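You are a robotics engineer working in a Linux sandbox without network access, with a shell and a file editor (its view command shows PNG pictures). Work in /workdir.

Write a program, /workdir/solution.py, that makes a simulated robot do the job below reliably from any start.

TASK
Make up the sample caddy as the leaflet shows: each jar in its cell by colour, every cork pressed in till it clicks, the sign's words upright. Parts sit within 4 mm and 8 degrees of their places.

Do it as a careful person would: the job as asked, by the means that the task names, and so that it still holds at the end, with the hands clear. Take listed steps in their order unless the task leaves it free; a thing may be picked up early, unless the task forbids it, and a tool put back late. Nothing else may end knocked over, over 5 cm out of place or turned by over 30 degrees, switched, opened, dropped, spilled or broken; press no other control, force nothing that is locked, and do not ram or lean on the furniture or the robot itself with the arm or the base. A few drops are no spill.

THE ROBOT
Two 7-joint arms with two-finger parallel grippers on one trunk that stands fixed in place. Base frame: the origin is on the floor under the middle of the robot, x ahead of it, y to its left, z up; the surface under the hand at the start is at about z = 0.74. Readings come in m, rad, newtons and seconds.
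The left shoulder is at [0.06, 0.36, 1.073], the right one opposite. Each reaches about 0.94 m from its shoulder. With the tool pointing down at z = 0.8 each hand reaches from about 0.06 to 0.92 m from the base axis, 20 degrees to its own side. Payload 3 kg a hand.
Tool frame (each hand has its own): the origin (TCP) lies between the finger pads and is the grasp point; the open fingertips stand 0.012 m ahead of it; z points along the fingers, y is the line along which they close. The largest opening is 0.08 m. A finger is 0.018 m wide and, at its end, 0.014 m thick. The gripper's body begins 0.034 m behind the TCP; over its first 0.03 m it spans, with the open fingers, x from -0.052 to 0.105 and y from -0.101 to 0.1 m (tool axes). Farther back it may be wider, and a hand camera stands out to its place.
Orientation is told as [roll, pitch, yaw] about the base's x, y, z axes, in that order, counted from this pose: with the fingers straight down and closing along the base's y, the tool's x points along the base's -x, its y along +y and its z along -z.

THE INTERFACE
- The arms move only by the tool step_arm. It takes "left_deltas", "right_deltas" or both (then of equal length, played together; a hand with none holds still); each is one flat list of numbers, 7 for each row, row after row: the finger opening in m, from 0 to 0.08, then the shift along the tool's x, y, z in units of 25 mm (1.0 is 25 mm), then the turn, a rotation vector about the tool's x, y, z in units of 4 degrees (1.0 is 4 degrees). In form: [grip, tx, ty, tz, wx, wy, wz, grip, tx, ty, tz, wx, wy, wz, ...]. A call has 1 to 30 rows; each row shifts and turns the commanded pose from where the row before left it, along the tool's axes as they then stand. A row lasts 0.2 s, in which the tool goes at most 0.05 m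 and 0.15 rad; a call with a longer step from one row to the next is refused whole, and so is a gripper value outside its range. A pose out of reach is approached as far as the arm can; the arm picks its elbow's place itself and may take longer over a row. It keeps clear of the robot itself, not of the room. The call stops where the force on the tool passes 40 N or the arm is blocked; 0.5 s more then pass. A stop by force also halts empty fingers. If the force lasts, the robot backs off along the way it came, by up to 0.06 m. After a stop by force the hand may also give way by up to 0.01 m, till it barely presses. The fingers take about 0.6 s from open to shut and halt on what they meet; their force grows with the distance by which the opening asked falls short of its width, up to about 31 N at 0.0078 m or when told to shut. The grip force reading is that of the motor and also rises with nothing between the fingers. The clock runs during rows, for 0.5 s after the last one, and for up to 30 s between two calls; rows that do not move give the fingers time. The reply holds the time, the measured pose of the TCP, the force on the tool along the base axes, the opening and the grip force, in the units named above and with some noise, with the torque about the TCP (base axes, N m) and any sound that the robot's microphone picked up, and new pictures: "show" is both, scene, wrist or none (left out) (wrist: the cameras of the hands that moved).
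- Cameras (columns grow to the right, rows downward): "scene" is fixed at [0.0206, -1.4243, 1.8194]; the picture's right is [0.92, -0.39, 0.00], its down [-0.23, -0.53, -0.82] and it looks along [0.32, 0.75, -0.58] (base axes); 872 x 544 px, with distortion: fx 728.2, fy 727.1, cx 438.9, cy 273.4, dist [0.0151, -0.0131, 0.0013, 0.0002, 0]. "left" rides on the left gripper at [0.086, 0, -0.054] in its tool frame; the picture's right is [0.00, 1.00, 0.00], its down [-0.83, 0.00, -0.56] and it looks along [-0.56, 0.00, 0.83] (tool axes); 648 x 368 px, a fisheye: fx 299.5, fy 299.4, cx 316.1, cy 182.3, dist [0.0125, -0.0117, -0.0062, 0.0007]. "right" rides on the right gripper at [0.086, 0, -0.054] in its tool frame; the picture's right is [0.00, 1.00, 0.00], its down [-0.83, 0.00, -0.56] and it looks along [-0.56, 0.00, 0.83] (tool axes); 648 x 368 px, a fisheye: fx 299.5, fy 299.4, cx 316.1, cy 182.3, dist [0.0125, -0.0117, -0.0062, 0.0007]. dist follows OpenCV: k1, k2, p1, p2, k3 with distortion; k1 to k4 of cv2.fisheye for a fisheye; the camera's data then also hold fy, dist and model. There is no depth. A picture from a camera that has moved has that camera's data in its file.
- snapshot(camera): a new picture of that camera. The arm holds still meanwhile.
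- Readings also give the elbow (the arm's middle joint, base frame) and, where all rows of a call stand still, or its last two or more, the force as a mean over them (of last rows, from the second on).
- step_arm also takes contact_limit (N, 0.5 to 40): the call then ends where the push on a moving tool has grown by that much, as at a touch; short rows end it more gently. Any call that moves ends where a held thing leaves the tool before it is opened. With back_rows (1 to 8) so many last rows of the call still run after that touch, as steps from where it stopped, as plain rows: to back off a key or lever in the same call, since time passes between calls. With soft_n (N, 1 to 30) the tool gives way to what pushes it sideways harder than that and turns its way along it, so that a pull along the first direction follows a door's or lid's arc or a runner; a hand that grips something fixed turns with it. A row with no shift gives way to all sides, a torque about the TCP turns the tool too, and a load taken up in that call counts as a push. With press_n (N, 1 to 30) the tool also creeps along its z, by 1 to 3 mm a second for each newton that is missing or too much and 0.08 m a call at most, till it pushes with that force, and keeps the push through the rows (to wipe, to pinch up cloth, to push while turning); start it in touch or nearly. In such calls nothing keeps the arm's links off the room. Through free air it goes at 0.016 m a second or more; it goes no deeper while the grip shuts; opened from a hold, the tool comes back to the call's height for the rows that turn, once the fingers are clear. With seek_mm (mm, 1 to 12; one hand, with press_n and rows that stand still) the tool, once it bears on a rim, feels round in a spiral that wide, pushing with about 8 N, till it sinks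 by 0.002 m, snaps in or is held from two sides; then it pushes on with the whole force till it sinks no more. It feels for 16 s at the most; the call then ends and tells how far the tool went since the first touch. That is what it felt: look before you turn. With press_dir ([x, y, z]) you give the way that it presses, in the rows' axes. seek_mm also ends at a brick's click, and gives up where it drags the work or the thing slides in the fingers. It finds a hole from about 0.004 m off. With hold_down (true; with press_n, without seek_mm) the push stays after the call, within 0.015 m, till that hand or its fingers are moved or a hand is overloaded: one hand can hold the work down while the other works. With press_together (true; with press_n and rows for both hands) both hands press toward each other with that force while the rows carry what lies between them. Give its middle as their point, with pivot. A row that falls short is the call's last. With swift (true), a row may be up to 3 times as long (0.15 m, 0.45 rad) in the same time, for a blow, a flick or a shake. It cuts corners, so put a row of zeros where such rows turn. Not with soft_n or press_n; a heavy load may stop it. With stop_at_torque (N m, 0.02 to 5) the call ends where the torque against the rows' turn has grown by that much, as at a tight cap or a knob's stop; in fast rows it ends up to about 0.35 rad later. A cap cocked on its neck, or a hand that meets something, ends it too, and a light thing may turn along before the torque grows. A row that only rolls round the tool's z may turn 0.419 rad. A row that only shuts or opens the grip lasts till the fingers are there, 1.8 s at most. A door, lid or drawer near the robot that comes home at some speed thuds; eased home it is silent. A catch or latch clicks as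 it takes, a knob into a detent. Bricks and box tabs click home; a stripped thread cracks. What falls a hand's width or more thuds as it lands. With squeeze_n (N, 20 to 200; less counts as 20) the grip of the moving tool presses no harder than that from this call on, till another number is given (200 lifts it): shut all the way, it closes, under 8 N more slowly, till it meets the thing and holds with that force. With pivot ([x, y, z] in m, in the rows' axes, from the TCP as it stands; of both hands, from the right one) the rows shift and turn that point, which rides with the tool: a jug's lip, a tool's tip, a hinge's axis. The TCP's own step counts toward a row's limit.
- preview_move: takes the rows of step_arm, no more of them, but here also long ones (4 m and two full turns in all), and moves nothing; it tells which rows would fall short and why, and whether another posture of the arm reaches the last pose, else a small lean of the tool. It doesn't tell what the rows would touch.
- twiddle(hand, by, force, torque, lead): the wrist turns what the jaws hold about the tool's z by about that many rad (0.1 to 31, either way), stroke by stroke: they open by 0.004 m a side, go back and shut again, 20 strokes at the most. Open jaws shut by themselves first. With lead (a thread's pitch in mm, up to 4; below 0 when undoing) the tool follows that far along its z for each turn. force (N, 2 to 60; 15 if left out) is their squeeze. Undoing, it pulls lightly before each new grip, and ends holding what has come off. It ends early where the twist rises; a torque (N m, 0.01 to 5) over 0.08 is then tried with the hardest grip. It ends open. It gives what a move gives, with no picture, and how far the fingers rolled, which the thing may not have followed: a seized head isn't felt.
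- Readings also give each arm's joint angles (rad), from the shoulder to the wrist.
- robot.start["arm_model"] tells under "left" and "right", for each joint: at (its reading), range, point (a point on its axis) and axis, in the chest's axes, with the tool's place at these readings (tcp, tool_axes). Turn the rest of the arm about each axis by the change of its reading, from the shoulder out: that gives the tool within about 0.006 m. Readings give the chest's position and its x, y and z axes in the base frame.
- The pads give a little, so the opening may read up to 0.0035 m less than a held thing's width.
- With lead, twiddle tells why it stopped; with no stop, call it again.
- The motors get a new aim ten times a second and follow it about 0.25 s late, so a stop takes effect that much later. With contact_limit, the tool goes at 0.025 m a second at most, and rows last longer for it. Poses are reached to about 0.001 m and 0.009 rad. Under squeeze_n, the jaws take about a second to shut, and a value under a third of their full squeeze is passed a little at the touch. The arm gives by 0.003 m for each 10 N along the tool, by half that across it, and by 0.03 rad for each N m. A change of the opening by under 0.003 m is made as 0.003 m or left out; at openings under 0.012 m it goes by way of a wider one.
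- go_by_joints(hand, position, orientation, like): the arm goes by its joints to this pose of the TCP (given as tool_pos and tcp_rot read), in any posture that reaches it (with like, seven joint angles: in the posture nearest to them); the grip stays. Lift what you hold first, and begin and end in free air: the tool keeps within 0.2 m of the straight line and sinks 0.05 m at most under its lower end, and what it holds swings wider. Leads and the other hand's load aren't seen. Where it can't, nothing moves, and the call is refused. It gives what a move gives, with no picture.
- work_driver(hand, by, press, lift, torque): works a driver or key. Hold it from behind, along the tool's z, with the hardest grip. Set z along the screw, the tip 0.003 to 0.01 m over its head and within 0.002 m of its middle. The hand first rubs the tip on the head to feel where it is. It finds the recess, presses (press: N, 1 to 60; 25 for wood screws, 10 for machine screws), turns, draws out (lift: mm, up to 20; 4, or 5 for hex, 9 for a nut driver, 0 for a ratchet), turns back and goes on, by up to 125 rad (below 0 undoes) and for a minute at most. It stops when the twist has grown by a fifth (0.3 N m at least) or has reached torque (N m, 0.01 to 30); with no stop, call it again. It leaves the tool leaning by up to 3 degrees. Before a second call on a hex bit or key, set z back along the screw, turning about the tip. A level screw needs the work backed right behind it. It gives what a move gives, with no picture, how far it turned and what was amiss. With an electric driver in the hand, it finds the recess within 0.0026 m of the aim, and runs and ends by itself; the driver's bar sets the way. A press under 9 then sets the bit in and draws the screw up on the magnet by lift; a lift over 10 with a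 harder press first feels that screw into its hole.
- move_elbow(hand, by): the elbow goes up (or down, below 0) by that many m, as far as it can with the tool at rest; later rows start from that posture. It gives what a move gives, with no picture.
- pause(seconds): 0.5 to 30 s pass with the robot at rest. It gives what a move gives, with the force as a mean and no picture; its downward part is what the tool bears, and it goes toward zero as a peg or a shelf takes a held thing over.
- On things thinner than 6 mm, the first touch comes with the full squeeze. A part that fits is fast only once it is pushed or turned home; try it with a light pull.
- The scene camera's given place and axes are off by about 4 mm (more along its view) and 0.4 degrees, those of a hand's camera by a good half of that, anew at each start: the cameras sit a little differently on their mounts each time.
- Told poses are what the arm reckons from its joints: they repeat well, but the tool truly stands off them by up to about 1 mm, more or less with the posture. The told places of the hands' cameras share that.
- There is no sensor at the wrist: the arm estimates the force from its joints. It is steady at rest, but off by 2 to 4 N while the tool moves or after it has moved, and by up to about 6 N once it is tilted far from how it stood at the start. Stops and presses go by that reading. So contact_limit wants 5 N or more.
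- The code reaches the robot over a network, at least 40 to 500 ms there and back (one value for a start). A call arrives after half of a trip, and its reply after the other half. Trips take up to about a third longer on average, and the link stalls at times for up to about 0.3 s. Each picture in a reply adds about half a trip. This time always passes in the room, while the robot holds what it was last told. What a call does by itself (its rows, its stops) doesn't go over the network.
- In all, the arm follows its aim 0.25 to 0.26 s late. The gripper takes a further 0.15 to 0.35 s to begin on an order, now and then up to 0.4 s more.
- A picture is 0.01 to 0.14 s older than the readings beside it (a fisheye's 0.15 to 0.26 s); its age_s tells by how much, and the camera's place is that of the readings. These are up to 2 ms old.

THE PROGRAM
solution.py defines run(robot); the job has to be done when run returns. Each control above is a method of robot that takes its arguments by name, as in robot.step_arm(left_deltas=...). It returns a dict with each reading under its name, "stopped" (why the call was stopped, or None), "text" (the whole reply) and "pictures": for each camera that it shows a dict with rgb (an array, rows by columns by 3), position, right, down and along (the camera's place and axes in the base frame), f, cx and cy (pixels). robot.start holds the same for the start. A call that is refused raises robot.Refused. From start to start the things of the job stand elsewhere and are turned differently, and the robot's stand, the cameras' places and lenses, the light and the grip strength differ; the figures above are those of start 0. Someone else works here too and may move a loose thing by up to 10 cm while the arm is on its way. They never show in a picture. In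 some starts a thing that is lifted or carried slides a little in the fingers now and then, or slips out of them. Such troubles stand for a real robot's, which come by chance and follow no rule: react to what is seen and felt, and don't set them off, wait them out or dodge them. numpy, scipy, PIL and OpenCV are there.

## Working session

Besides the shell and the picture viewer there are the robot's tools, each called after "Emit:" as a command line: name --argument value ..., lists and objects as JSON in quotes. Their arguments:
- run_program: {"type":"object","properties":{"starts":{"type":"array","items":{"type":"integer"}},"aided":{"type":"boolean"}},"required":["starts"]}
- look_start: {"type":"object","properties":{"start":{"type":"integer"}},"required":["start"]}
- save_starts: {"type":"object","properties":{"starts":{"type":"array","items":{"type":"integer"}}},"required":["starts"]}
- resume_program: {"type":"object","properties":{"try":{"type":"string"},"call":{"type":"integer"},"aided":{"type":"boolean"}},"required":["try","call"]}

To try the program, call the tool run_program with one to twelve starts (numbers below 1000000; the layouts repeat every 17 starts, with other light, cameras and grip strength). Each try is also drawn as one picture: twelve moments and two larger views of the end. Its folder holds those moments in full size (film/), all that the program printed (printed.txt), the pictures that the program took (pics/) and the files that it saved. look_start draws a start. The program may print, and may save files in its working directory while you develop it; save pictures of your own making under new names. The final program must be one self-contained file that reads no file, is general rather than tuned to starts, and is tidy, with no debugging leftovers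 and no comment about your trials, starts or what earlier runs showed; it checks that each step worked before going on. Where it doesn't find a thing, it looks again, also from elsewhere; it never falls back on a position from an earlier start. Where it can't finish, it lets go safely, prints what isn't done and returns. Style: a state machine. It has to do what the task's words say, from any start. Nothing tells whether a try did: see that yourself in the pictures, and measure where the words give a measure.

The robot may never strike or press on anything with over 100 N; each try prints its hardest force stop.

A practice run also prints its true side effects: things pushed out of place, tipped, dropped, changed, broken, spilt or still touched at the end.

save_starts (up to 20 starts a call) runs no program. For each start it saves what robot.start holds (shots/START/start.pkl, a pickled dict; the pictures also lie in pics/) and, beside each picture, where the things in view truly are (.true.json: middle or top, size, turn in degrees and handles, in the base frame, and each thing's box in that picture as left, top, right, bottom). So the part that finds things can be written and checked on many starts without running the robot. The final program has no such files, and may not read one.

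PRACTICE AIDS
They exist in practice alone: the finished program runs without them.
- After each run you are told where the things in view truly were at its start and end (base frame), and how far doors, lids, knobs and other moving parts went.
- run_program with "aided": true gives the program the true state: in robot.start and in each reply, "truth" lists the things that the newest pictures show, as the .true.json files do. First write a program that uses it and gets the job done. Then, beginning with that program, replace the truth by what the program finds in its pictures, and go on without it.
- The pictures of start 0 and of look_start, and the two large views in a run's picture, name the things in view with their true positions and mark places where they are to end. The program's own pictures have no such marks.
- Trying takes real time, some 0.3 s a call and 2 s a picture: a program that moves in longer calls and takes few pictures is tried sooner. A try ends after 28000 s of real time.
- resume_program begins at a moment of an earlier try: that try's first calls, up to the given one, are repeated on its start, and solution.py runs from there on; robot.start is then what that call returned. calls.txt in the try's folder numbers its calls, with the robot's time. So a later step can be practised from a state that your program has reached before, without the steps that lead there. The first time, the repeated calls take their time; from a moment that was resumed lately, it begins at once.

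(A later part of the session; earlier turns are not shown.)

```bash
cd /workdir; cat src/h_scene.py
```

```text
# ------------------------------------------------------------------ what stands where

class Stage(enum.Enum):
    LOOSE = enum.auto()
    PUT_IN = enum.auto()
    PRESSED = enum.auto()
    DONE = enum.auto()


class Part(Thing):
    """A thing that goes into the caddy: its seat there, and how far above it it first meets a rim."""

    def __init__(self, name, shape, seat, entry, colour=None, in_rack=None):
        super().__init__(name, shape)
        self.seat, self.entry, self.colour, self.in_rack = seat, entry, colour, in_rack
        self.stage = Stage.LOOSE
        self.searches = self.set_downs = self.insertions = self.presses = 0


def cell(colour):
    column, row = CELLS[colour]
    x, y = CAVITY_MIDDLE
    return shift(x + (1 - column) * CELL_PITCH, y + (0.5 - row) * CELL_PITCH, CADDY_FLOOR)


class Scene:
    """What is known of the table, and the looks that keep it true."""

    def __init__(self):
        self.caddy, self.rack, self.leaflet = Thing("caddy", CADDY), Thing("rack", RACK), Thing("leaflet", LEAFLET)
        middle = shift(*CAVITY_MIDDLE, CADDY_FLOOR)
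        self.dividers = [Part("long divider", LONG_DIVIDER, middle, 0.030, in_rack=shift(0, -0.045, 0))]
        for name, side, y in (("first", -1, -0.135), ("second", 1, -0.09)):
            seat = middle @ shift(side * CELL_PITCH / 2, 0, 0) @ turn(Z, -90)
            self.dividers.append(Part(f"{name} short divider", SHORT_DIVIDER, seat, 0.030, in_rack=shift(0, y, 0)))
        self.jars = {colour: Part(f"{colour} jar", JAR, cell(colour), 0.040, colour) for colour in CELLS}
        self.corks = [Part(f"cork of the {colour} jar", CORK, cell(colour) @ ON_JAR, 0.009, colour) for colour in CELLS]
        self.spoon = Part("spoon", SPOON, shift(*SPOON_HOLE, CADDY_FLOOR), 0.030, in_rack=shift(0.15, -0.05, 0))
        self.sign = Part("sign", SIGN, shift(*SLOT_MIDDLE, CADDY_FLOOR), 0.030, in_rack=np.eye(4))
        self.parts = [*self.dividers, *self.jars.values(), *self.corks, self.spoon, self.sign]
        self.loose_corks, self.room, self.boards = [], [], []
        self.area, self.overview = None, []
        self.empty_spots = []

    def bodies(self, *leaving_out):
        """All things of known place, as (shape, pose) pairs."""
        things = [self.caddy, self.rack, self.leaflet, *self.parts, *self.loose_corks]
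        return [thing.body for thing in things if thing.sure and thing not in leaving_out]

    def near(self, thing):
        """The bodies that could hide a thing."""
        return [(shape, pose) for shape, pose in self.bodies(thing)
                if shape.distance(apply(inverse(pose), thing.centre[None]))[0] < thing.shape.radius + 0.06]

    def ground_under(self, spot, margin):
        """The heights at which something may stand at a spot."""
        inside = -min(JAR_BOARD.distance(apply(inverse(pose), [(*spot[:2], TABLE + 0.004)]))[0]
                      for pose in self.boards + [self.rack.pose])
        return [BOARD] if inside > 0.0039 else [TABLE, BOARD] if inside > -margin else [TABLE]

    def on_rack(self, thing):
        return JAR_BOARD.distance(apply(inverse(self.rack.pose), [(*thing.centre[:2], TABLE + 0.004)]))[0] < 0

    def set_caddy(self, pose):
        for part in self.parts:
            if part.stage is not Stage.LOOSE:
                part.pose = pose @ inverse(self.caddy.pose) @ part.pose
        self.caddy.seen_at(pose)

    def set_rack(self, pose):
        self.rack.seen_at(pose)
        for part in self.parts:
            if part.in_rack is not None:
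                part.seen_at(pose @ part.in_rack)

    def see_caddy(self, views):
        score, pose = settle(CADDY, self.caddy.pose, views, 0.008, (-2, 0, 2), self.near(self.caddy))
        if score < 0.45:
            raise self.caddy.missed("is not where it was")
        self.set_caddy(pose)

    def see_rack(self, views):
        score, pose = settle(RACK, self.rack.pose, views, 0.012, (-3, 0, 3), self.near(self.rack))
        if score < 0.4:
            raise self.rack.missed("is not where it was")
        self.set_rack(pose)

    def see_leaflet(self, views):
        others = self.bodies(self.leaflet)
        if self.leaflet.sure:
            score, pose = settle(LEAFLET, self.leaflet.pose, views, 0.012, others=others)
        else:
            score, pose = find_leaflet(views, self.area, origin(self.rack.pose)[0] + 0.015, others)
        if score > 0.5:
            self.leaflet.seen_at(pose)

    def see_jar(self, jar, views):
        score, pose = find_jar(jar.colour, views, self.area)
        if score > ROUND_MATCH:
            jar.seen_at(pose)

    def see_corks(self, views):
        """Adds the corks that the pictures show to the loose ones; one is doubted where a hand has found none."""
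        def doubted(score, pose):
            return score - 0.08 * sum(np.linalg.norm(apply(pose, CORK.centre) - spot) < 0.02 for spot in self.empty_spots)

        found = distinct((doubted(*cork), cork[1]) for cork in find_corks(views, self.area, self.bodies()))
        self.loose_corks += [Thing("cork", CORK, pose) for score, pose in found if score > ROUND_MATCH]

    def see_round(self, thing, views):
        """Measures a loose jar or cork; tells whether it stands plainly upright."""
        shape, others, foot = thing.shape, self.near(thing), lowest([thing.body])
        grounds = self.ground_under(thing.centre, 0.03) + [foot] * bool(foot > BOARD + 0.004)
        score, pose = find_round(shape, thing.centre, views, 0.016, others, grounds)
        if (score < ROUND_MATCH or gap((shape, pose), others) < -0.006
                or colour_share(shape, pose, views, thing.colour if shape is JAR else "tan") < 0.2):
            self.empty_spots.append(thing.centre)
            raise thing.missed("is not where it was")
        centre = apply(pose, shape.centre)
        standing = best(settle(shape, shift(*centre[:2], height), views, 0.006, others=others)
                        for height in self.ground_under(centre, 0.008))
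        upright = angle(pose[:3, 2], Z) < 12 and standing[0] > score - 0.06
        thing.seen_at(standing[1] if upright else pose)
        return upright

    def see_load(self, arm, views):
        """The load's pose as the pictures show it.

        It can slide and swing in the fingers. From one side that is hard to tell, so it is
        believed only on strong evidence, or once the part has failed to go in.
        """
        part, tool, others = arm.load, arm.pose, self.near(arm.load)
        shape, axes = part.shape, tool[:3, :3]

        def refined(poses, offsets, freedom):
            pose = fit(shape, search(shape, poses, views, offsets, others)[1], views, np.array(freedom), axes, others)
            return match(shape, pose, views, others=others)[0], pose

        two_sides = len(views) > 1
        along = 0.002 if two_sides or shape in (JAR, LONG_DIVIDER) else 0.0002
        score, pose = refined([tool @ arm.hold], grid((1.5 * along, 0.002, 0), 0.001) @ axes.T,
                              (along, 0.001, 0.0006, 0.3, 0.3, 0.3))
        if part.insertions or shape is not SPOON:
            middle = tool @ shift(0, (inverse(tool) @ pose - arm.hold)[1, 3], 0)
            slides = (grid((0.010, 0, 0.012), 0.001) @ axes.T if two_sides else
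                      np.outer(np.arange(-8 if part.insertions else 0, 14), -0.001 * Z))
            slid = refined([middle @ turn(Y, swing) @ arm.hold for swing in sorted(range(-24, 25, 2), key=abs)],
                           slides, (along, 0.001, 0.001, 0.3, 1, 0.3))
            if slid[0] > score + (0.06 if two_sides or part.insertions else 0.22):
                return slid[1]
        return pose
```

```bash
cd /workdir; cat src/i_worker.py
```

```text
# ------------------------------------------------------------------ skills

class Worker:
    """The moves, looks and grips that the job is made of."""

    def __init__(self, robot):
        self.rig, self.scene = Rig(robot), Scene()
        self.left, self.right = self.rig.arms
        self.rack_grips = 0

    # ---- moving about

    def fixtures(self, *leaving_out):
        """All that a hand could run into, but for the other hand."""
        return self.scene.room + [(JAR_BOARD, pose) for pose in self.scene.boards] + self.scene.bodies(*leaving_out)

    def obstacles(self, arm):
        return self.fixtures(arm.load) + [self.rig.other(arm).hand]

    def arch(self, arm, target, floors):
        """A route up, across and down, no higher than the things in between ask for."""
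        obstacles = self.obstacles(arm)
        for floor in floors:
            tops = [moved(pose, Z * max(0, floor - lowest(arm.bodies(pose)))) for pose in (arm.aim, target)]
            room = [min(gap(body, obstacles) for body in arm.bodies(pose)) for pose in tops[:1] + arm.way(tops, 0.02)]
            if min(room) >= min(0.02, room[0] - 0.002, room[-1] - 0.002):
                break
        return tops + [target]

    def route(self, arm, target):
        """A free route to a pose; the elbow is first swung round if that eases the way."""
        obstacles = self.obstacles(arm)
        route = self.arch(arm, target, (0.80, 0.845, 0.89, 0.925))
        strain = arm.strain(route, obstacles)
        if strain > 0.2:
            high = self.arch(arm, target, (0.89, 0.925))
            eased, swivel = min((arm.strain(high, obstacles, each) + 0.05 * abs(each), each) for each in SWIVELS)
            if eased < strain - 0.15:
                arm.go(high[0])
                arm.swivel_to(swivel)
                route, strain = high[1:], eased
        if strain > 1:
            raise Trouble(f"the {arm.side} arm has no free way")
        return route

    def fly(self, arm, target, look=False):
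        return arm.go(*self.route(arm, target), look=look)

    def park(self, arm):
        spot = tool_pose((0.47, 0.41 * arm.outward - 0.04, 1.02), -60 * arm.outward)
        if np.linalg.norm(origin(arm.aim) - origin(spot)) > 0.03:
            self.fly(arm, spot)

    def make_room(self, arm):
        self.park(self.rig.other(arm))

    # ---- looking

    def viewpoint(self, arm, point, yaws, distance, steeps=(27, 40, 52, 10, -10)):
        """A free pose within reach from which the arm's camera has the point well in view, or None."""
        obstacles, blockers = self.obstacles(arm), [self.rig.other(arm).hand]
        around = point + grid((0.04, 0.04, 0), 0.02)
        for farther, steep, yaw, aside in itertools.product((0, 0.04, 0.08, 0.13, 0.2), steeps, yaws, (0, 25, -25)):
            pose = looking_at(point, yaw, distance + farther, steep)
            eye = frame(origin(pose @ arm.camera_in_tool))
            pose = eye @ turn(Z, aside) @ inverse(eye) @ pose
            if (arm.reaches(pose) and arm.stretch(pose) < 0.70 and origin(pose)[2] < 1.09
                    and arm.imagined_view(pose, blockers).shows(around).mean() > 0.75
                    and min(gap(body, obstacles) for body in arm.bodies(pose)) > 0.03 and arm.fits(pose, obstacles)):
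                return pose
        return None

    def look_at(self, arm, point, yaws=(0, 30, -30), distance=0.2):
        """A look at a point, toward one of the given headings or else toward any."""
        for headings in (yaws, range(0, 360, 30)):
            pose = self.viewpoint(arm, point, headings, distance)
            if pose is not None:
                return self.fly(arm, pose, look=True)
        raise Trouble(f"the {arm.side} hand finds no place to look from")

    def look_about(self, arm, point, distance=0.27):
        """Two looks at a point from different sides."""
        toward = heading(point - arm.shoulder)
        return [view for side in (-1, 1)
                for view in self.look_at(arm, point, [toward + side * off for off in (40, 25, 10, 70)], distance)]

    def look_over(self, manner):
        """Both cameras sweep the table, in one of several manners."""
        near, far, height, yaw, lean = SWEEPS[manner % len(SWEEPS)]
        views = []
        for x, y in ((near, 0.12), (far, 0.12), (far, 0.40), (near, 0.40)):
            targets = {self.left: tool_pose((x, y, height), yaw, lean, 180 + yaw),
                       self.right: tool_pose((x, y - 0.54, height), yaw, lean, 180 + yaw)}
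            views += self.rig.travel({arm: self.route(arm, pose) for arm, pose in targets.items()}, look=True)
        return views

    def look_over_side(self, arm, manner):
        """One camera sweeps its own side and the middle, from lower down."""
        near, far, height, yaw, lean = SWEEPS[manner % len(SWEEPS)]
        arm.opening = 0.08
        return [view for x, y in ((near, 0.02), (far, 0.02), (far + 0.04, 0.36), (near, 0.36))
                for view in self.fly(arm, tool_pose((x, y * arm.outward, height - 0.04), yaw, lean, 180 + yaw), True)]

    def watch(self, arm, part):
        """A look from the idle hand, if it is free to, at a part over the caddy; tied to the caddy's place."""
        watcher, caddy = self.rig.other(arm), self.scene.caddy
        normal = heading(part.pose[:3, 1])
        yaws = [yaw for yaw in (normal + off for off in (-45, 45, 135, -135, -30, 30, -60, 60))
                if math.sin(math.radians(yaw)) * watcher.outward < 0]
        yaws.sort(key=lambda yaw: math.cos(math.radians(yaw)) < 0)
        pose = None if watcher.load else self.viewpoint(watcher, apply(part.pose, (0, 0, 0.01)), yaws, 0.22, (52, 40))
        if pose is None:
            return []
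        view, = self.fly(watcher, pose, look=True)
        others = self.scene.near(caddy)
        seen = settle(CADDY, caddy.pose, [view], 0.005, others=others)[1]
        seen = fit(CADDY, seen, [view], np.array([0.001] * 3 + [0.1] * 3), others=others)
        view.camera = caddy.pose @ inverse(seen) @ view.camera
        return [view]

    # ---- taking

    def can_grasp(self, arm, grasp, opening, thing, least=0.002):
        obstacles = self.fixtures(thing, arm.load)
        return (arm.reaches(grasp, backed(grasp), moved(grasp, 0.04 * Z))
                and all(gap(arm.bodies(backed(grasp, back), opening)[0], obstacles) > least for back in (0, 0.02, 0.05))
                and arm.fits(grasp, obstacles))

    def close_on(self, arm, thing, grasp, widths):
        """Goes from nearby onto the grasp and shuts the fingers."""
        opening = arm.opening
        arm.go(backed(grasp, 0.03))
        there = arm.creep(grasp)
        if there:
            arm.jaws(0.0)
        if not there or not widths[0] < arm.width < widths[1]:
            arm.jaws(opening)
            arm.go(backed(arm.aim))
            raise thing.missed("did not come between the fingers")
        hold = inverse(arm.pose) @ thing.pose
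        arm.take(thing, centred_hold(thing.shape, hold) if isinstance(thing, Part) else hold)

    def take_from_rack(self, thing, grip, widths):
        arm, scene = self.right, self.scene
        arm.opening = 0.032
        scene.see_rack(self.look_at(arm, origin(thing.pose @ grip)))
        scene.see_rack(self.fly(arm, backed(thing.pose @ grip), look=True))
        self.close_on(arm, thing, thing.pose @ grip, widths)

    def draw_out(self, arm, height):
        arm.load.in_rack = None
        if not arm.creep(moved(arm.aim, height * Z), 15):
            raise Trouble(f"the {arm.load.name} does not come free")

    def slide_rack(self, spots):
        """Slides the rack from spot to spot, by its front divider if that is in it, or else by a rail."""
        arm, scene, rack = self.right, self.scene, self.scene.rack
        self.free(arm)
        if scene.dividers[1].in_rack is not None:
            self.take_from_rack(scene.dividers[1], face_grip((0, 0, 0.033), 180), PLATE_WIDTHS)
        else:
            holds = [face_grip((x, y, 0.0135), 180) for x in (0, 0.05, -0.05) for y in (-0.135, -0.09)]
            holds = [grip for grip in holds if self.can_grasp(arm, rack.pose @ grip, 0.032, rack)] or holds
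            self.rack_grips += 1
            self.take_from_rack(rack, holds[(self.rack_grips - 1) % len(holds)], (0.012, 0.022))
            self.rack_grips -= 1
        arm.take(rack, inverse(arm.pose) @ rack.pose)
        slid = all(arm.creep(moved(arm.aim, (spot - origin(rack.pose)) * (1, 1, 0)), 20) for spot in spots)
        scene.set_rack(levelled(rack.pose, BOARD))
        arm.release(0.032)
        scene.see_rack(arm.go(backed(arm.aim), look=True))
        if not slid or np.linalg.norm(origin(rack.pose) - spots[-1]) > 0.015:
            raise Trouble("the rack does not slide")

    def way_for_rack(self, arm, thing):
        """Spots along which the rack can slide, so that a hand gets at a thing that lies on it or by it."""
        scene, start = self.scene, self.scene.rack.pose
        aboard = scene.on_rack(thing)
        others = [(JAR_BOARD, pose) for pose in scene.boards]
        others += [each.body for each in (scene.caddy, scene.leaflet, *scene.jars.values(), *scene.loose_corks, thing)
                   if each.sure and not scene.on_rack(each)]
        least = [min(0.003, gap(scene.rack.body, [other]) - 0.001) for other in others]
        shifts = sorted(itertools.product((0, -0.04, -0.07, -0.10, -0.14), np.arange(-0.16, 0.17, 0.04)),
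                        key=lambda each: math.hypot(*each))
        try:
            scene.set_rack(moved(start, -Z))
            grip, opening = self.round_grip(arm, thing) or self.cramped_grip(arm, thing) or (None, None)
            for x, y in shifts[1:]:
                trail = [origin(start) + y * Y, origin(start) + (x, y, 0)]
                swept = [placed(start, spot) for leg in zip([origin(start)] + trail, trail) for spot in np.linspace(*leg, 6)]
                scene.set_rack(swept[-1])
                if (apply(swept[-1], RACK.skin)[:, 1].min() > scene.area[2] - 0.03
                        and all(gap((RACK, pose), [other]) > room for pose in swept for other, room in zip(others, least))
                        and (x < -0.05 if aboard else
                             grip is not None and self.can_grasp(arm, thing.pose @ grip, opening, thing, 0.005))):
                    return trail
        finally:
            scene.set_rack(start)
        raise thing.missed("is out of reach")

    def round_grip(self, arm, thing, any_grip=True):
        """The plainest (grip, opening) that takes a jar or a cork, or None; at best one that can stand it up."""
        shape, pose = thing.body
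        grips = [grip for grip in round_grips(shape, pose) if arm.stretch(pose @ grip) < 0.705 and arm.reaches(pose @ grip)]
        if angle(pose[:3, 2], Z) < 40:
            usual = -45 * arm.outward
            grips.sort(key=lambda grip: angle(grip[:3, 2], -Z) + 0.04 * abs(wrapped(heading(-(pose @ grip)[:3, 0]) - usual)))
        standing = [grip for grip in grips if can_stand(shape, grip)]
        for group, least in itertools.product([standing] + [grips] * any_grip, (0.005, 0.002)):
            for grip in group:
                if self.can_grasp(arm, pose @ grip, width_in(shape, grip) + 0.016, thing, least):
                    return grip, width_in(shape, grip) + 0.016
        return None

    def cramped_grip(self, arm, thing):
        """A (grip, opening) for a thing that is far off or hemmed in: the likeliest grips of each kind are bent to fit."""
        (shape, pose), obstacles = thing.body, self.fixtures(thing)

        def cost(changes, plain):
            grip = bent_grip(plain, changes)
            room = gap(arm.bodies(pose @ grip, width_in(shape, grip) + 0.009)[0], obstacles)
            return (0.0005 * changes @ changes - min(room, 0.007) + 200 * max(0, arm.stretch(pose @ grip) - 0.708) ** 2
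                    + 0.0005 * max(0, abs(arm.wrist_turn(pose @ grip)) - 140))

        kinds = collections.defaultdict(list)
        for plain, tip, skew in itertools.product(round_grips(shape, pose), (0.7, -0.7), (0.7, -0.7)):
            changes = np.array([tip, 0, skew, 0, 1])
            if arm.stretch(pose @ bent_grip(plain, changes)) < 0.725:
                kinds[by_its_ends(plain), arm.wrist_turn(pose @ plain) > 0].append((changes, plain))
        trials = [trial for kind in kinds.values() for trial in sorted(kind, key=lambda trial: cost(*trial))[:3]]
        trials = [(minimize(cost, changes, (plain,), "Powell", bounds=[(-1, 1)] * 5,
                            options=dict(xtol=0.1, ftol=0.02, maxfev=160)).x, plain) for changes, plain in trials]
        for changes, plain in sorted(trials, key=lambda trial: cost(*trial)):
            grip = bent_grip(plain, changes)
            if self.can_grasp(arm, pose @ grip, width_in(shape, grip) + 0.009, thing):
                return grip, width_in(shape, grip) + 0.009
        return None

    def take_round(self, arm, thing):
        """Measures a jar or a cork from close by, if need be from two sides, and takes it."""
        views = []
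        for _ in range(4):
            grip, opening = self.round_grip(arm, thing) or self.cramped_grip(arm, thing) or (None, None)
            if grip is None:
                break
            before, arm.opening = thing.pose, 0.08
            views = views[-1:] + self.fly(arm, backed(thing.pose @ grip), look=True)
            if not self.scene.see_round(thing, views) and len(views) < 2:
                toward = heading(-arm.aim[:3, 0])
                views += self.look_at(arm, thing.centre, [toward + off for off in (60, -60, 40, -40, 20, -20, 0)], 0.17)
                self.scene.see_round(thing, views)
                continue
            thing.pose = spun_like(thing.pose, before)
            if (angle(thing.pose[:3, 2], before[:3, 2]) < 12
                    and self.can_grasp(arm, thing.pose @ grip, opening, thing, 0.0)):
                arm.opening = opening
                self.close_on(arm, thing, thing.pose @ grip, (0.017, opening - 0.006))
                return
        raise Trouble(f"the {thing.name} offers no grip")

    def pass_sign(self, taker):
        """Hands the sign over; it stays in whichever hand is idle until its turn comes."""
        giver, sign = self.rig.other(taker), self.scene.sign
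        self.park(taker)
        self.fly(giver, shift(0.46, 0, 0.90) @ turn(Z, -90) @ inverse(giver.hold))
        taker.opening = 0.03
        views = self.look_at(taker, sign.centre, [-yaw * taker.outward for yaw in (45, 30, 60)])
        poses = [giver.pose @ turn(Y, swing) @ giver.hold for swing in range(-20, 21, 2)]
        pose = search(SIGN, poses, views, grid((0.002, 0.012, 0.012), 0.002))[1]
        pose = fit(SIGN, pose, views, np.array([0.002, 0.003, 0.003, 2, 0.3, 0.3]))
        if match(SIGN, pose, views)[0] < 0.35:
            raise Trouble("the sign is not seen in the hand")
        giver.take(sign, inverse(giver.pose) @ pose)
        grasp = pose @ sign_grip(taker.outward)
        taker.go(backed(grasp, 0.1))
        self.close_on(taker, sign, grasp, PLATE_WIDTHS)
        giver.release(0.03)
        giver.go(backed(giver.aim))

    def free(self, arm):
        """Makes an arm ready for work."""
        if arm.load is self.scene.sign:
            self.pass_sign(self.rig.other(arm))
        self.make_room(arm)

    # ---- putting

    def set_down(self, arm):
        """Sets the load down on a free spot: upright or nearly so if the hand can get it there, or else lying."""
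        scene, thing = self.scene, arm.load
        spots = free_spots(scene.overview, (0.32, 0.66, -0.55, 0.55), (0.035, 0.035), (0.45, 0.27 * arm.outward))
        for shape, pose in scene.bodies(thing):
            spots = spots[shape.distance(apply(inverse(pose), spots)) > 0.06]
        obstacles = self.obstacles(arm)
        for tilt, spot in itertools.product(STANDING_TILTS + (90, 105, 120), spots[::25][:5]):
            tool = setting_pose(thing.shape, arm.hold, tilt)
            for pose in sorted((frame(spot) @ turn(Z, yaw) @ tool for yaw in range(0, 360, 30)), key=arm.effort):
                if (arm.reaches(pose, backed(pose)) and gap(arm.bodies(pose, arm.width + 0.012)[0], obstacles) > 0.003
                        and arm.fits(pose, obstacles) and (tilt < 45 or self.can_right(arm, pose @ arm.hold))):
                    self.fly(arm, moved(pose, 0.015 * Z))
                    arm.creep(moved(pose, -0.001 * Z), 6)
                    arm.release(arm.width + 0.012)
                    arm.go(backed(arm.aim, 0.07))
                    thing.seen_at(frame(spot) if tilt < 45 else thing.pose)
                    return
        raise Trouble(f"there is no place to set the {thing.name} down")

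    def can_right(self, arm, pose):
        """Whether the load, if it is round and laid down like this, can then be taken so as to stand it up."""
        shape = arm.load.shape
        return (shape not in (JAR, CORK) or angle(pose[:3, 2], Z) > 100
                or self.round_grip(arm, Thing(arm.load.name, shape, pose), any_grip=False) is not None)

    def seat_of(self, arm, part):
        """The part's seat in the caddy, or None; a round part is turned so that the hand has the most room."""
        if part.shape not in (JAR, CORK):
            return part.seat
        if angle(arm.hold[:3, 2], -Z) > 25:
            return None
        obstacles = self.fixtures(part, self.scene.jars[part.colour])
        options = []
        for spin in range(0, 360, 15):
            seat = part.seat @ turn(Z, spin)
            tool = self.scene.caddy.pose @ seat @ inverse(arm.hold)
            if arm.reaches(tool, moved(tool, 0.06 * Z)):
                room = gap(arm.bodies(tool, arm.width + 0.008)[0], obstacles)
                if room > -0.001:
                    options.append((0.0003 * arm.effort(tool) - min(room, 0.003), spin, seat, tool))
        return next((seat for _, _, seat, tool in sorted(options) if arm.fits(tool, obstacles)), None)

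    def hover(self, arm, part, seat):
        """Holds the part over its seat, measures it and the caddy, and gives the tool's pose with the part home."""
        scene = self.scene
        views = self.fly(arm, scene.caddy.pose @ shift(0, 0, part.entry + 0.03) @ seat @ inverse(arm.hold), look=True)
        scene.see_caddy(views)
        if part is scene.sign:
            views += self.watch(arm, part)
        arm.take(part, inverse(arm.pose) @ scene.see_load(arm, views))
        return scene.caddy.pose @ seat @ inverse(arm.hold)

    def line_up(self, arm, pose):
        """Comes down to just over a pose, in steps that each make up for the last one's miss."""
        for above in (0.012, 0.007, 0.003):
            arm.steer(moved(pose, above * Z))

    def start_in_slot(self, arm, part, home):
        """Starts a plate in its slot: one corner first, then along to the slot's end, then level."""
        end = np.sign(origin(inverse(arm.hold))[0]) * part.shape.length / 2
        on_rim = moved(home, part.entry * Z) @ arm.hold

        def tool(along, aside, depth, tilt):
            corner = shift(end + np.sign(end) * along, aside, -depth)
            return on_rim @ corner @ turn(Y, np.sign(end) * tilt) @ shift(-end, 0, 0) @ inverse(arm.hold)

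        self.line_up(arm, tool(-0.004, 0, 0, 5))
        for aside in np.array([0, 6, -6, 12, -12, 3, -3, 9, -9, 18, -18, 15, -15]) / 1e4:
            arm.steer(tool(-0.004, aside, -0.002, 5))
            if arm.creep(moved(arm.aim, -0.008 * Z), 6, 0.0012):
                break
            arm.go(moved(arm.aim, origin(tool(-0.004, aside, -0.005, 5)) - origin(arm.pose)))
        else:
            raise Trouble(f"the {part.name} does not find its slot")
        found = inverse(tool(-0.004, aside, 0.006, 5)) @ arm.aim
        for tilt in (5, 2.5, 0):
            arm.creep(tool(0.0012, aside, 0.006, tilt) @ found, 12, 0.002)

    def sink(self, arm, home, lowest_height, enough):
        """Lowers the held part to `lowest_height` above its seat, feeling for the way in if it stops over `enough`."""
        def height():
            return origin(arm.pose)[2] - origin(home)[2]
        arm.creep(moved(arm.aim, Z * (lowest_height - height())), 6)
        if height() > enough:
            arm.press(10, seek_mm=3)
        if height() > enough:
            raise Trouble(f"the {arm.load.name} does not go in")

    def tamp(self, arm, part, force):
        """Presses on a part's top with shut fingers; gives the top's height over its due one."""
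        def on_top():
            top = apply(self.scene.caddy.pose @ part.seat, (0, 0, part.shape.height))
            return tool_pose(top + FINGERTIPS * Z, heading(-arm.aim[:3, 0]))

        self.scene.see_caddy(self.fly(arm, moved(on_top(), Z * 0.035), look=True))
        over = on_top()
        arm.jaws(0.0)
        arm.creep(moved(over, Z * -0.003), 6)
        arm.press(force, rows=8)
        if part.shape is CORK and not self.rig.clicked:
            arm.creep(moved(arm.aim, Z * -0.006), 10)
        height = origin(arm.pose)[2] - origin(over)[2]
        arm.go(moved(arm.aim, Z * 0.05))
        return height
```

```bash
cd /workdir; cat src/j_job.py
```

```text
# ------------------------------------------------------------------ the job

class State(enum.Enum):
    """Each state is run by the method of Job that bears its name."""
    SURVEY = enum.auto()
    BRING_CADDY = enum.auto()
    CALIBRATE = enum.auto()
    FETCH_RACK = enum.auto()
    LIFT_SIGN = enum.auto()
    CHOOSE = enum.auto()
    FIND = enum.auto()
    PICK_CORK = enum.auto()
    MAKE_WAY = enum.auto()
    TAKE = enum.auto()
    STAND_UP = enum.auto()
    INSERT = enum.auto()
    PRESS = enum.auto()
    CHECK = enum.auto()
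    RETURN_RACK = enum.auto()
    RECOVER = enum.auto()
    GIVE_UP = enum.auto()
    FINISH = enum.auto()
    END = enum.auto()


class Job(Worker):
    WORK_SPOT = (0.40, 0.02)
    RACK_WITHIN = 0.845
    PATIENCE = 10
    TIME_LIMIT = 3000

    def __init__(self, robot):
        super().__init__(robot)
        self.part, self.arm = None, self.right
        self.rack_trail, self.surveys = [], 0
        self.resume, self.troubles, self.given_up = None, collections.Counter(), set()

    def run(self):
        state = State.SURVEY
        while state is not State.END:
            try:
                state = getattr(self, state.name.lower())()
            except Trouble as trouble:
                state = self.after(trouble, state)

    def after(self, trouble, state):
        """The state that follows a trouble."""
        if state in (State.SURVEY, State.BRING_CADDY, State.CALIBRATE):
            self.resume = State.SURVEY
        elif state in (State.FETCH_RACK, State.LIFT_SIGN, State.RETURN_RACK):
            self.resume = state
        elif state is not State.RECOVER:
            self.resume = State.CHOOSE
        self.troubles[self.resume, self.part] += 1
        if self.troubles[self.resume, self.part] <= self.PATIENCE:
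            return State.RECOVER
        print(f"Giving up: {trouble}.")
        return State.GIVE_UP if self.resume is State.CHOOSE and state is not State.GIVE_UP else State.FINISH

    def holder(self, thing):
        return next((arm for arm in self.rig.arms if arm.load is thing), None)

    def idle_arm(self, point):
        """Of the hands that are empty, the one whose shoulder is nearest to a point."""
        return min(self.rig.arms, key=lambda arm: (arm.load is not None, np.linalg.norm(arm.shoulder - point)))

    def usual_arms(self, thing):
        """Jars stand on the left and all else on the right."""
        return (self.left, self.right) if thing.shape is JAR else (self.right, self.left)

    # ---- making ready

    def survey(self):
        scene = self.scene
        scene.overview = views = self.look_over(self.surveys)
        self.surveys += 1
        scene.area = find_table(views)
        if scene.area is None:
            raise Trouble("the table is not seen")
        (rack_score, rack), (board_score, board) = find_boards(views, scene.area)
        caddy_score, caddy = find_caddy(views, scene.area)
        if rack_score < 0.45 or caddy_score < 0.55:
            raise Trouble("the caddy or the rack is not seen")
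        scene.set_rack(rack)
        scene.set_caddy(caddy)
        self.rack_trail = [origin(rack)]
        scene.room = [(room_shape(scene.area), np.eye(4))]
        scene.see_leaflet(views)
        scene.boards = [board] if board_score > 0.4 else []
        for jar in scene.jars.values():
            scene.see_jar(jar, views)
        return State.BRING_CADDY

    def work_place(self):
        """A free place for the caddy, near the middle and well away from jars that lie."""
        scene = self.scene
        for room in ((0.08, 0.125), (0.072, 0.108)):
            spots = free_spots(scene.overview, (0.30, 0.56, -0.36, 0.36), room, self.WORK_SPOT)
            if len(spots):
                cost = np.linalg.norm(spots[:, :2] - self.WORK_SPOT, axis=1)
                for jar in scene.jars.values():
                    if jar.sure and angle(jar.pose[:3, 2], Z) > 40:
                        cost += 2 * np.maximum(0, 0.14 - CADDY.distance(apply(turn(Z, 90), jar.centre - spots)))
                return frame(spots[cost.argmin()]) @ turn(Z, -90)
        raise Trouble("there is no room for the caddy")

    def bring_caddy(self):
        """Sets the caddy down where both hands reach it, with the sign's slot at the back."""
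        scene, caddy = self.scene, self.scene.caddy
        if (abs(wrapped(heading(caddy.pose[:3, 0]) + 90)) < 10 and origin(caddy.pose)[0] < 0.47
                and abs(origin(caddy.pose)[1]) < 0.15):
            return State.CALIBRATE
        goal = self.work_place()
        options = []
        for arm, wall, flip, tilt in itertools.product(self.rig.arms, (-0.060, 0.0525), (0, 180), (0, 15, -15)):
            grip = face_grip((0.008, wall, CADDY_TOP - 0.008), flip, tilt)
            if arm.reaches(goal @ grip) and self.can_grasp(arm, caddy.pose @ grip, 0.05, caddy):
                options.append((-abs(tilt) - 100 * max(0.68, arm.stretch(caddy.pose @ grip))
                                - 0.01 * abs(arm.wrist_turn(goal @ grip)), (arm, grip)))
        if not options:
            raise Trouble("the caddy offers no grip")
        arm, grip = best(options)[1]
        self.make_room(arm)
        arm.opening = 0.05
        scene.see_caddy(self.fly(arm, backed(caddy.pose @ grip, 0.09), look=True))
        self.close_on(arm, caddy, caddy.pose @ grip, (0.006, 0.028))
        start, end = arm.aim, goal @ inverse(arm.hold)
        across = moved(start, origin(goal) - origin(caddy.pose))
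        for height in (0.042, 0.08):
            route = [moved(pose, height * Z) for pose in (start, across, end)]
            if min(gap((CADDY, pose @ arm.hold), scene.bodies(caddy)) for pose in arm.way(route, 0.02)) > 0.008:
                break
        arm.creep(route[0], 30)
        arm.go(*route[1:], moved(end, 0.012 * Z), step=0.025)
        arm.creep(moved(end, -0.001 * Z), 14)
        arm.release(0.05)
        arm.go(backed(arm.aim))
        scene.set_caddy(goal)
        return State.CALIBRATE

    def calibrate(self):
        """Each camera learns how it sits on its hand, from three looks at the caddy."""
        scene, caddy = self.scene, self.scene.caddy
        for arm in sorted(self.rig.arms, key=lambda each: np.linalg.norm(origin(each.aim) - caddy.centre)):
            self.make_room(arm)
            arm.opening = 0.08
            views = []
            for yaw in (150, 75, -10):
                views += self.fly(arm, looking_at(apply(caddy.pose, (0, 0, CADDY_TOP)), -yaw * arm.outward, 0.17), True)
            rough = settle(CADDY, caddy.pose, views, 0.012, (-3, 0, 3))[1]
            mount, pose = fit_mount(CADDY, rough, views)
            if min(match(CADDY, pose, [view])[0] for view in views) < 0.72:
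                raise Trouble("the looks at the caddy disagree")
            arm.mount = mount
            scene.set_caddy(pose)
        return State.FETCH_RACK

    def fetch_rack(self):
        """Draws the rack near if the sign stands out of reach."""
        spot = origin(self.scene.rack.pose)
        if spot[0] > self.RACK_WITHIN:
            self.slide_rack([np.r_[self.RACK_WITHIN - 0.01, spot[1:]]])
        return State.LIFT_SIGN

    def lift_sign(self):
        """The sign stands in the way of a hand that takes the dividers, so it is picked up early."""
        sign = self.scene.sign
        if sign.in_rack is not None:
            self.make_room(self.right)
            self.take_from_rack(sign, sign_grip(self.right.outward), PLATE_WIDTHS)
            self.draw_out(self.right, 0.035)
        return State.CHOOSE

    # ---- a part's way into the caddy

    def choose(self):
        waiting = (part for part in self.scene.parts if part.stage is not Stage.DONE and part not in self.given_up)
        self.part = part = next(waiting, None)
        if part is None:
            return State.RETURN_RACK
        if self.rig.reply["time_s"] > self.TIME_LIMIT:
            return State.GIVE_UP
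        if self.holder(part):
            self.arm = self.holder(part)
            return State.INSERT
        if part.stage is not Stage.LOOSE:
            return State.PRESS
        if part.sure or part.in_rack is not None:
            return State.TAKE
        return State.PICK_CORK if part.shape is CORK and part.pose is None and self.scene.loose_corks else State.FIND

    def find(self):
        """Looks for the part: first about the place where it was, then over the table, each time from elsewhere."""
        scene, part = self.scene, self.part
        if part.pose is not None:
            spot, part.pose = np.r_[part.centre[:2], TABLE + 0.02], None
            arm = self.idle_arm(spot)
            self.make_room(arm)
            arm.opening = 0.08
            views = self.look_about(arm, spot)
        else:
            arm = self.usual_arms(part)[part.searches % 3 == 2]
            self.free(arm)
            part.searches += 1
            views = self.look_over_side(arm, part.searches - 1)
        if part.shape is JAR:
            scene.see_jar(part, views)
        elif part.shape is CORK:
            scene.see_corks(views)
        if not part.sure and not (part.shape is CORK and scene.loose_corks):
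            raise Trouble(f"the {part.name} is not found")
        return State.CHOOSE

    def pick_cork(self):
        """Any cork fits any jar, so the likeliest one that is plain to grip comes next."""
        corks = self.scene.loose_corks
        cork = next((cork for arm, cork in itertools.product(self.usual_arms(self.part), corks)
                     if self.round_grip(arm, cork)), corks[0])
        corks.remove(cork)
        self.part.seen_at(cork.pose)
        return State.TAKE

    def make_way(self):
        """Gets at a jar or a cork that is far off or hemmed in, if need be by sliding the rack aside."""
        scene, part = self.scene, self.part
        self.arm = arm = min(self.rig.arms, key=lambda each: np.linalg.norm(each.shoulder - part.centre))
        self.free(arm)
        views = self.look_about(arm, part.centre, 0.2)
        scene.see_leaflet(views)
        scene.see_round(part, views)
        if not (self.round_grip(arm, part) or self.cramped_grip(arm, part)):
            start, trail = origin(scene.rack.pose), self.way_for_rack(arm, part)
            riders = [thing for thing in (part, *scene.loose_corks) if scene.on_rack(thing)]
            self.rack_trail += [start, trail[0]]
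            self.slide_rack(trail)
            for thing in riders:
                thing.pose = moved(thing.pose, origin(scene.rack.pose) - start)
            self.free(arm)
        self.take_round(arm, part)
        return State.STAND_UP

    def take(self):
        scene, part = self.scene, self.part
        part.insertions = 0
        if part.in_rack is not None:
            self.arm = arm = self.right
            self.free(arm)
            if part is scene.spoon:
                self.take_from_rack(part, face_grip((0, 0, 0.094), 180), (0.002, 0.013))
            else:
                self.take_from_rack(part, face_grip((0, 0, 0.037), 180), PLATE_WIDTHS)
            self.draw_out(arm, 0.035 if part is scene.spoon else 0.02)
        elif part.shape in (JAR, CORK):
            arm = next((each for each in self.usual_arms(part) if self.round_grip(each, part)), None)
            if arm is None:
                return State.MAKE_WAY
            self.arm = arm
            self.free(arm)
            self.take_round(arm, part)
            if angle(part.pose[:3, 2], Z) > 12:
                return State.STAND_UP
        else:
            arm, grasp = self.arm, part.pose @ face_grip((0, 0, part.shape.height - 0.003), 180)
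            arm.opening = 0.02
            self.fly(arm, backed(grasp))
            self.close_on(arm, part, grasp, (0.001, 0.013))
            self.draw_out(arm, 0.035)
        return State.INSERT

    def stand_up(self):
        """A jar or a cork that is held aslant is set down, to be taken anew from above."""
        self.set_down(self.arm)
        self.part.set_downs += 1
        if self.part.set_downs > 3:
            raise Trouble(f"the {self.part.name} does not stand up")
        return State.TAKE

    def insert(self):
        scene, arm, part = self.scene, self.arm, self.part
        self.make_room(arm)
        if part.shape is CORK:
            part.seat = inverse(scene.caddy.pose) @ scene.jars[part.colour].pose @ ON_JAR
        seat = self.seat_of(arm, part)
        if seat is None or (part.shape in (JAR, CORK) and part.insertions > 1):
            return State.STAND_UP
        home = self.hover(arm, part, seat)
        part.insertions, part.presses, self.rig.clicked = part.insertions + 1, 0, False
        if part is scene.sign:
            self.start_in_slot(arm, part, home)
        else:
            self.line_up(arm, moved(home, part.entry * Z))
        self.sink(arm, home, *DEPTHS[part.shape])
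        arm.release(arm.width + 0.01)
        part.stage = Stage.PUT_IN
        arm.go(moved(arm.aim, 0.05 * Z))
        return State.PRESS

    def press(self):
        """Dividers and corks are pressed home; the other parts sink by their weight."""
        part = self.part
        if part.stage is Stage.PUT_IN and part.shape in (LONG_DIVIDER, SHORT_DIVIDER, CORK):
            part.presses += 1
            height = self.tamp(self.arm, part, 30 if part.shape is CORK else 10 * part.presses)
            part.pose = moved(self.scene.caddy.pose @ part.seat, height * Z)
            if height < -0.004:
                part.stage = Stage.LOOSE
                raise part.missed("is not in its place")
            if height > 0.0025 or (part.shape is CORK and not self.rig.clicked and part.presses < 3):
                part.stage = Stage.PUT_IN if part.presses < 3 else Stage.LOOSE
                raise Trouble(f"the {part.name} is not home")
        part.stage = Stage.PRESSED
        return State.CHECK

    def check(self):
        """Looks whether the part sits in its place."""
        scene, arm, part = self.scene, self.arm, self.part
        arm.opening = 0.08
        part.pose = scene.caddy.pose @ part.seat
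        for yaws in ((-40, -20, 0), (20, 40, 0), (-90, -110, -70)):
            views = self.look_at(arm, part.centre, [yaw * arm.outward for yaw in yaws], 0.17)
            scene.see_caddy(views)
            score, pose = settle(part.shape, part.pose, views, 0.004, others=scene.near(part))
            if score > 0.45:
                part.pose, part.stage = pose, Stage.DONE
                return State.CHOOSE
        part.stage = Stage.LOOSE
        raise part.missed("is not in its place")

    # ---- troubles, and the end

    def recover(self):
        """Gets the hands clear, and looks anew for the caddy or the rack if they have moved."""
        scene = self.scene
        for arm in self.rig.arms:
            if arm.load in (scene.caddy, scene.rack):
                arm.creep(moved(arm.aim, Z * (TABLE - lowest([arm.load.body]) - 0.002)), 14)
                arm.release(0.032)
            if origin(arm.aim)[2] < 0.93:
                arm.creep(moved(arm.aim, 0.05 * Z), 25)
        if self.resume is not State.SURVEY:
            for thing, height, update in ((scene.caddy, TABLE, scene.set_caddy), (scene.rack, BOARD, scene.set_rack)):
                if not thing.sure:
                    arm = self.idle_arm(thing.centre)
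                    self.make_room(arm)
                    score, pose = scan(thing.shape, levelled(thing.pose, height), self.look_about(arm, thing.centre))
                    if score < 0.35:
                        raise Trouble(f"the {thing.name} is not found")
                    update(pose)
        return self.resume

    def give_up(self):
        """Leaves a part out, and a jar's cork with it, and goes on with the rest."""
        self.given_up |= {self.part} | {cork for cork in self.scene.corks if cork.colour == self.part.colour}
        if self.holder(self.part):
            self.set_down(self.holder(self.part))
        return State.CHOOSE

    def return_rack(self):
        if np.linalg.norm(self.rack_trail[0] - origin(self.scene.rack.pose)) > 0.02:
            self.slide_rack(self.rack_trail[::-1])
        return State.FINISH

    def finish(self):
        missing = [part.name for part in self.scene.parts if part.stage is not Stage.DONE]
        if missing:
            print("Not done:", ", ".join(missing))
        for arm in self.rig.arms:
            with contextlib.suppress(Trouble):
                if arm.load:
                    self.set_down(arm)
                self.park(arm)
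        return State.END


def run(robot):
    Job(robot).run()
```

```bash
cd /workdir; cat dev/hook.py dev/sumlog.py dev/build.sh dev/resume.sh; cat dev/vz.py; ls runs/015_start57
```

```text
# ---- dev hook (appended to the program while developing)
import sys, os, time, traceback
sys.path.insert(0,'/workdir/dev')
from rec import Rec
_RESUME=None; _LOG=[None]; _T0=time.process_time(); _J=[None]
def log(*a):
    j=_J[0]; r=j.rig.robot if j else None
    s='[%3d %5.1f c%.0f] '%(getattr(r,'n',0), j.rig.reply['time_s'] if j else 0, time.process_time()-_T0)+' '.join(str(x) for x in a)
    _LOG[0].write(s+'\n'); _LOG[0].flush()
def _f(v,n=1): return '['+' '.join('%.*f'%(n,x) for x in np.ravel(v))+']'
def _p(P): return 'None' if P is None else _f(origin(P)*1000)+' tilt %.1f yaw %.1f'%(angle(P[:3,2],Z),heading(P[:,0]))
def _true(thing):
    j=_J[0]; key={'caddy':'caddy','jar':'jar','cork':'cork','spoon':'spoon','sign':'sign','divider':'divider'}
    k=[v for kk,v in key.items() if kk in thing.name.split(' of ')[0]]
    tr=[t for t in j.rig.reply.get('truth',[]) if k and k[0] in t['name']]
    if not tr: return ''
    t=min(tr,key=lambda t:np.linalg.norm(thing.centre-t['centre'])); d=(thing.centre-t['centre'])*1000
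    return ' | vs truth %s tilt %s yaw %s'%(_f(d),t['tilt'],t['yaw']) if np.linalg.norm(d)<40 else ''
def _wrap(owner,name,after=None,before=None):
    f=getattr(owner,name) if not isinstance(owner,dict) else owner[name]
    def g(*a,**k):
        c=before(*a,**k) if before else None
        r=f(*a,**k)
        if after: after(r,c,*a,**k)
        return r
    if isinstance(owner,dict): owner[name]=g
    else: setattr(owner,name,g)
def _play(r,c,rig,ways,look=False,**o):
    t=rig.reply; ex=[l for l in t['text'].split('\n') if not l.startswith(('time_s','left_','right_','chest','left joints','right joints','pictures','stops so far'))]
    for arm,w in ways.items():
        log('  play',arm.side[0],len(w),'L' if look else '',{k:v for k,v in o.items() if k!='press_dir'} or '',_f(origin(arm.pose)*1000),'err',_f((origin(arm.pose)-origin(arm.aim))*1000),_f(np.degrees(rotation_vector(arm.pose[:3,:3]@arm.aim[:3,:3].T)),2),'w %.1f'%(arm.width*1000),'F',t[arm.side+'_ft_force'],'j3 %.1f'%arm.joints[2],_true(arm.load) if arm.load else '')
    ex=[l[:110].replace('the force on the tool changed by as much as was asked;','TOUCH').split(' the commanded pose')[0] for l in ex if l]
    if ex: log('    TEXT',ex)
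_wrap(Rig,'play',_play)
_wrap(globals(),'settle',lambda r,c,shape,pose,*a,**k: log('    settle %.2f'%r[0],_p(r[1]),'moved',_f((origin(r[1])-origin(pose))*1000)))
_wrap(globals(),'find_round',lambda r,c,*a,**k: log('    round %.2f'%r[0],_p(r[1])))
_wrap(globals(),'fit_mount',lambda r,c,*a,**k: log('    mount',_f(origin(r[0])*1000,2),_f(np.degrees(rotation_vector(r[0][:3,:3])),2),_p(r[1])))
_wrap(globals(),'find_corks',lambda r,c,*a,**k: [log('    cork %.2f'%s,_p(P)) for s,P in r])
def _sl(r,c,j,arm,views,*a,**k):
    d=inverse(c); h=inverse(arm.pose)@r; t=Thing(arm.load.name,arm.load.shape,r); log('  see_load',len(views),t.name,'score %.2f'%match(*t.body,views,others=j.near(arm.load))[0],'slid',_f((apply(h,t.shape.centre)-apply(c,t.shape.centre))*1000),_f(np.degrees(rotation_vector((h@d)[:3,:3]))),_true(t),'| was',_true(arm.load)[11:])
_wrap(Scene,'see_load',_sl,lambda j,arm,*a,**k: arm.hold)
_wrap(Scene,'see_round',lambda r,c,j,t,*a,**k: log('  see_round',t.name,r,_p(t.pose),_true(t)))
_wrap(Job,'cramped_grip',lambda r,c,j,arm,t: log('  cramped',r and ('lean %.0f>%.0f st %.3f open %.0f ends %d'%(angle((t.pose@r[0])[:3,2],-Z),heading((t.pose@r[0])[:3,2]),arm.stretch(t.pose@r[0]),r[1]*1000,by_its_ends(r[0])))))
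_wrap(Job,'way_for_rack',lambda r,c,j,*a: log('  way_for_rack',_f((r[-1]-origin(j.scene.rack.pose))*1000)))
_wrap(Scene,'see_caddy',lambda r,c,j,*a,**k: log('  see_caddy',_true(j.caddy)))
_wrap(Arm,'swivel_to',lambda r,c,a,s: log('  swivel',a.side,'%.2f -> %.2f got %.2f'%(c,s,a.joints[2]),_f((origin(a.pose)-origin(a.aim))*1000)),lambda a,s:a.joints[2])
for _n in ('tamp','pass_sign','sink','watch','start_in_slot','set_down','slide_rack'):
    if hasattr(Job,_n): _wrap(Job,_n,lambda r,c,*a,_n=_n,**k: log('  <',_n,r if _n=='tamp' else ''),lambda *a,_n=_n,**k: log('  >',_n))
for _s in State:
    _n=_s.name.lower()
    if hasattr(Job,_n) and _n!='choose': _wrap(Job,_n,None,lambda j,_n=_n: log('==',_n,j.part.name if j.part else ''))
Job.TIME_LIMIT=1700
_ti=Trouble.__init__
def _tinit(s,*a): log('TROUBLE',*a); _ti(s,*a)
Trouble.__init__=_tinit
def run(robot,logfile='log.txt'):
    _LOG[0]=open(logfile,'w')
    j=Job(Rec(robot,_RESUME) if logfile=='log.txt' else robot); _J[0]=j
    try: j.run()
    except Exception:
        log(traceback.format_exc()); print('EXC',traceback.format_exc().splitlines()[-1][:200])
    log('END')
import sys,re,collections
def summ(d,maxn=40):
    L=open(d+'/log.txt').read().split('\n'); out=[]; cur=''
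    cnt=collections.Counter()
    for l in L:
        m=re.match(r'\[\s*(\d+)\s+([\d.]+) c\d+\] (.*)',l)
        if not m:
            if l.strip(): out.append(l[:150])
            continue
        n,t,s=m.groups()
        if s.startswith('== '):
            cur=s[3:]
            if cur.split()[0] in('stand_up','make_way','find','give_up'): key=cur; 
            else: continue
        elif s.startswith('TROUBLE'): key='! '+cur.replace('cork of the','c').replace(' jar','').replace('divider','div')+': '+s[8:70]
        else: continue
        key=key.replace('cork of the','c').replace(' jar','')
        cnt[key]+=1
        if cnt[key]==1: out.append((n,key))
    print('###',d[5:],L[-2][:20])
    print('; '.join(o if isinstance(o,str) else '%s %s%s'%(o[0],o[1],' x%d'%cnt[o[1]] if cnt[o[1]]>1 else '') for o in out[:maxn]))
for d in sys.argv[1:]: summ(d)
#!/bin/bash
cd /workdir; cat src/[a-z]_*.py > solution.py
if [ "$1" != final ]; then cat dev/hook.py >> solution.py; fi
if [ -n "$2" ]; then cat $2 >> solution.py; fi
python3 -m py_compile solution.py && wc -l solution.py
#!/bin/bash
# usage: resume.sh 008_start3 38
echo "_RESUME=('/workdir/runs/$1',$2)" > /tmp/res.py; bash /workdir/dev/build.sh dev /tmp/res.py
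import sys,glob,os,time
sys.path.insert(0,'/workdir'); sys.path.insert(0,'/workdir/dev')
os.environ['OPENBLAS_NUM_THREADS']='1'
for f in sorted(glob.glob('/workdir/src/[a-z]_*.py')): exec(compile(open(f).read(),f,'exec'))
from rec import load,unpack
from mont import mont
np.set_printoptions(precision=4,suppress=True,linewidth=160)
def tpose(r,h): return frame(r[h+'_tool_pos'],Rotation.from_euler('xyz',r[h+'_tcp_rot']).as_matrix()@np.diag([-1.,1,-1]))
GAINS={'left':np.ones(3,np.float32),'right':np.ones(3,np.float32)}
def views_of(r,mounts=None):
    r=unpack(r); bl=[(hand_shape(round(r[h+'_gripper_width']*1000)),tpose(r,h)) for h in ('left','right')]
    out=[]
    for h in ('left','right'):
        if h in (r.get('pictures') or {}):
            v=View(r['pictures'][h],np.eye(4) if mounts is None else mounts[h],GAINS[h],bl); v.side=h; v.tool=tpose(r,h); out.append(v)
    return out
def draw(view,things,scale=2,crop=None,gain=1.3,others=(),rot=True):
    im=cv2.resize(np.clip(view.rgb[:,:,::-1]*gain,0,255).astype(np.uint8),None,fx=scale,fy=scale,interpolation=cv2.INTER_CUBIC)
    allp=[]
    for shape,pose in things:
        px=view.edges_of(shape,pose,others)[1]; allp.append(px)
        for u in px: cv2.circle(im,tuple(int(x*16) for x in (u+.5)*scale-.5),12,(255,255,0),-1,16,4)
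    if crop:
        c=view.project(apply(things[0][1],things[0][0].centre)[None])[0]
        w,h=crop if isinstance(crop,tuple) else (crop,crop)
        im=cv2.getRectSubPix(im,(int(w*scale),int(h*scale)),tuple(float(x) for x in np.round(c*scale)))
    return cv2.rotate(im,cv2.ROTATE_180) if rot else im
def truths(L,i=None):
    out={}
    for l in (L[:5] if i is None else [L[i]]):
        for t in l[2].get('truth',[]):
            if not any(n==t['name'] and np.linalg.norm(np.subtract(c,t['centre']))<.01 for n,c in out): out[(t['name'],tuple(t['centre']))]=t
    return list(out.values())
def ortho(view,z,xr,yr,res=.001,gain=1.2):
    xs=np.arange(xr[1],xr[0],-res); ys=np.arange(yr[1],yr[0],-res)
    P=np.stack(np.meshgrid(xs,ys,[z],indexing='ij'),-1)[:,:,0]
    return np.clip(sample(view.rgb[:,:,::-1].copy(),view.project(P))*gain,0,255).astype(np.uint8)
import pickle
def loadn(run,upto=10**9):
    out=[]
    with open('/workdir/runs/'+run+'/log.pkl','rb') as f:
        while len(out)<=upto:
            try: l=pickle.load(f)
            except EOFError: break
            if 'refused' not in l[2]: out.append(l)
    for h in GAINS: GAINS[h]=white_balance(unpack(out[0][2])['pictures'][h])
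    return out
import re
def mounts_of(run):
    """mounts from the log (order of calibration read from the preceding play line)"""
    L=open('/workdir/runs/'+run+'/log.txt').read().split('\n'); M={}; side=None
    for l in L:
        m=re.search(r'play (\w) ',l)
        if m: side={'l':'left','r':'right'}[m.group(1)]
        m=re.search(r'mount \[(.*?)\] \[(.*?)\]',l)
        if m: M[side]=frame(np.array(m.group(1).split(),float)/1000,rotation(np.radians(np.array(m.group(2).split(),float))))
    return M
calls.txt
film
film.png
log.pkl
log.txt
pics
printed.txt
solution.py
```

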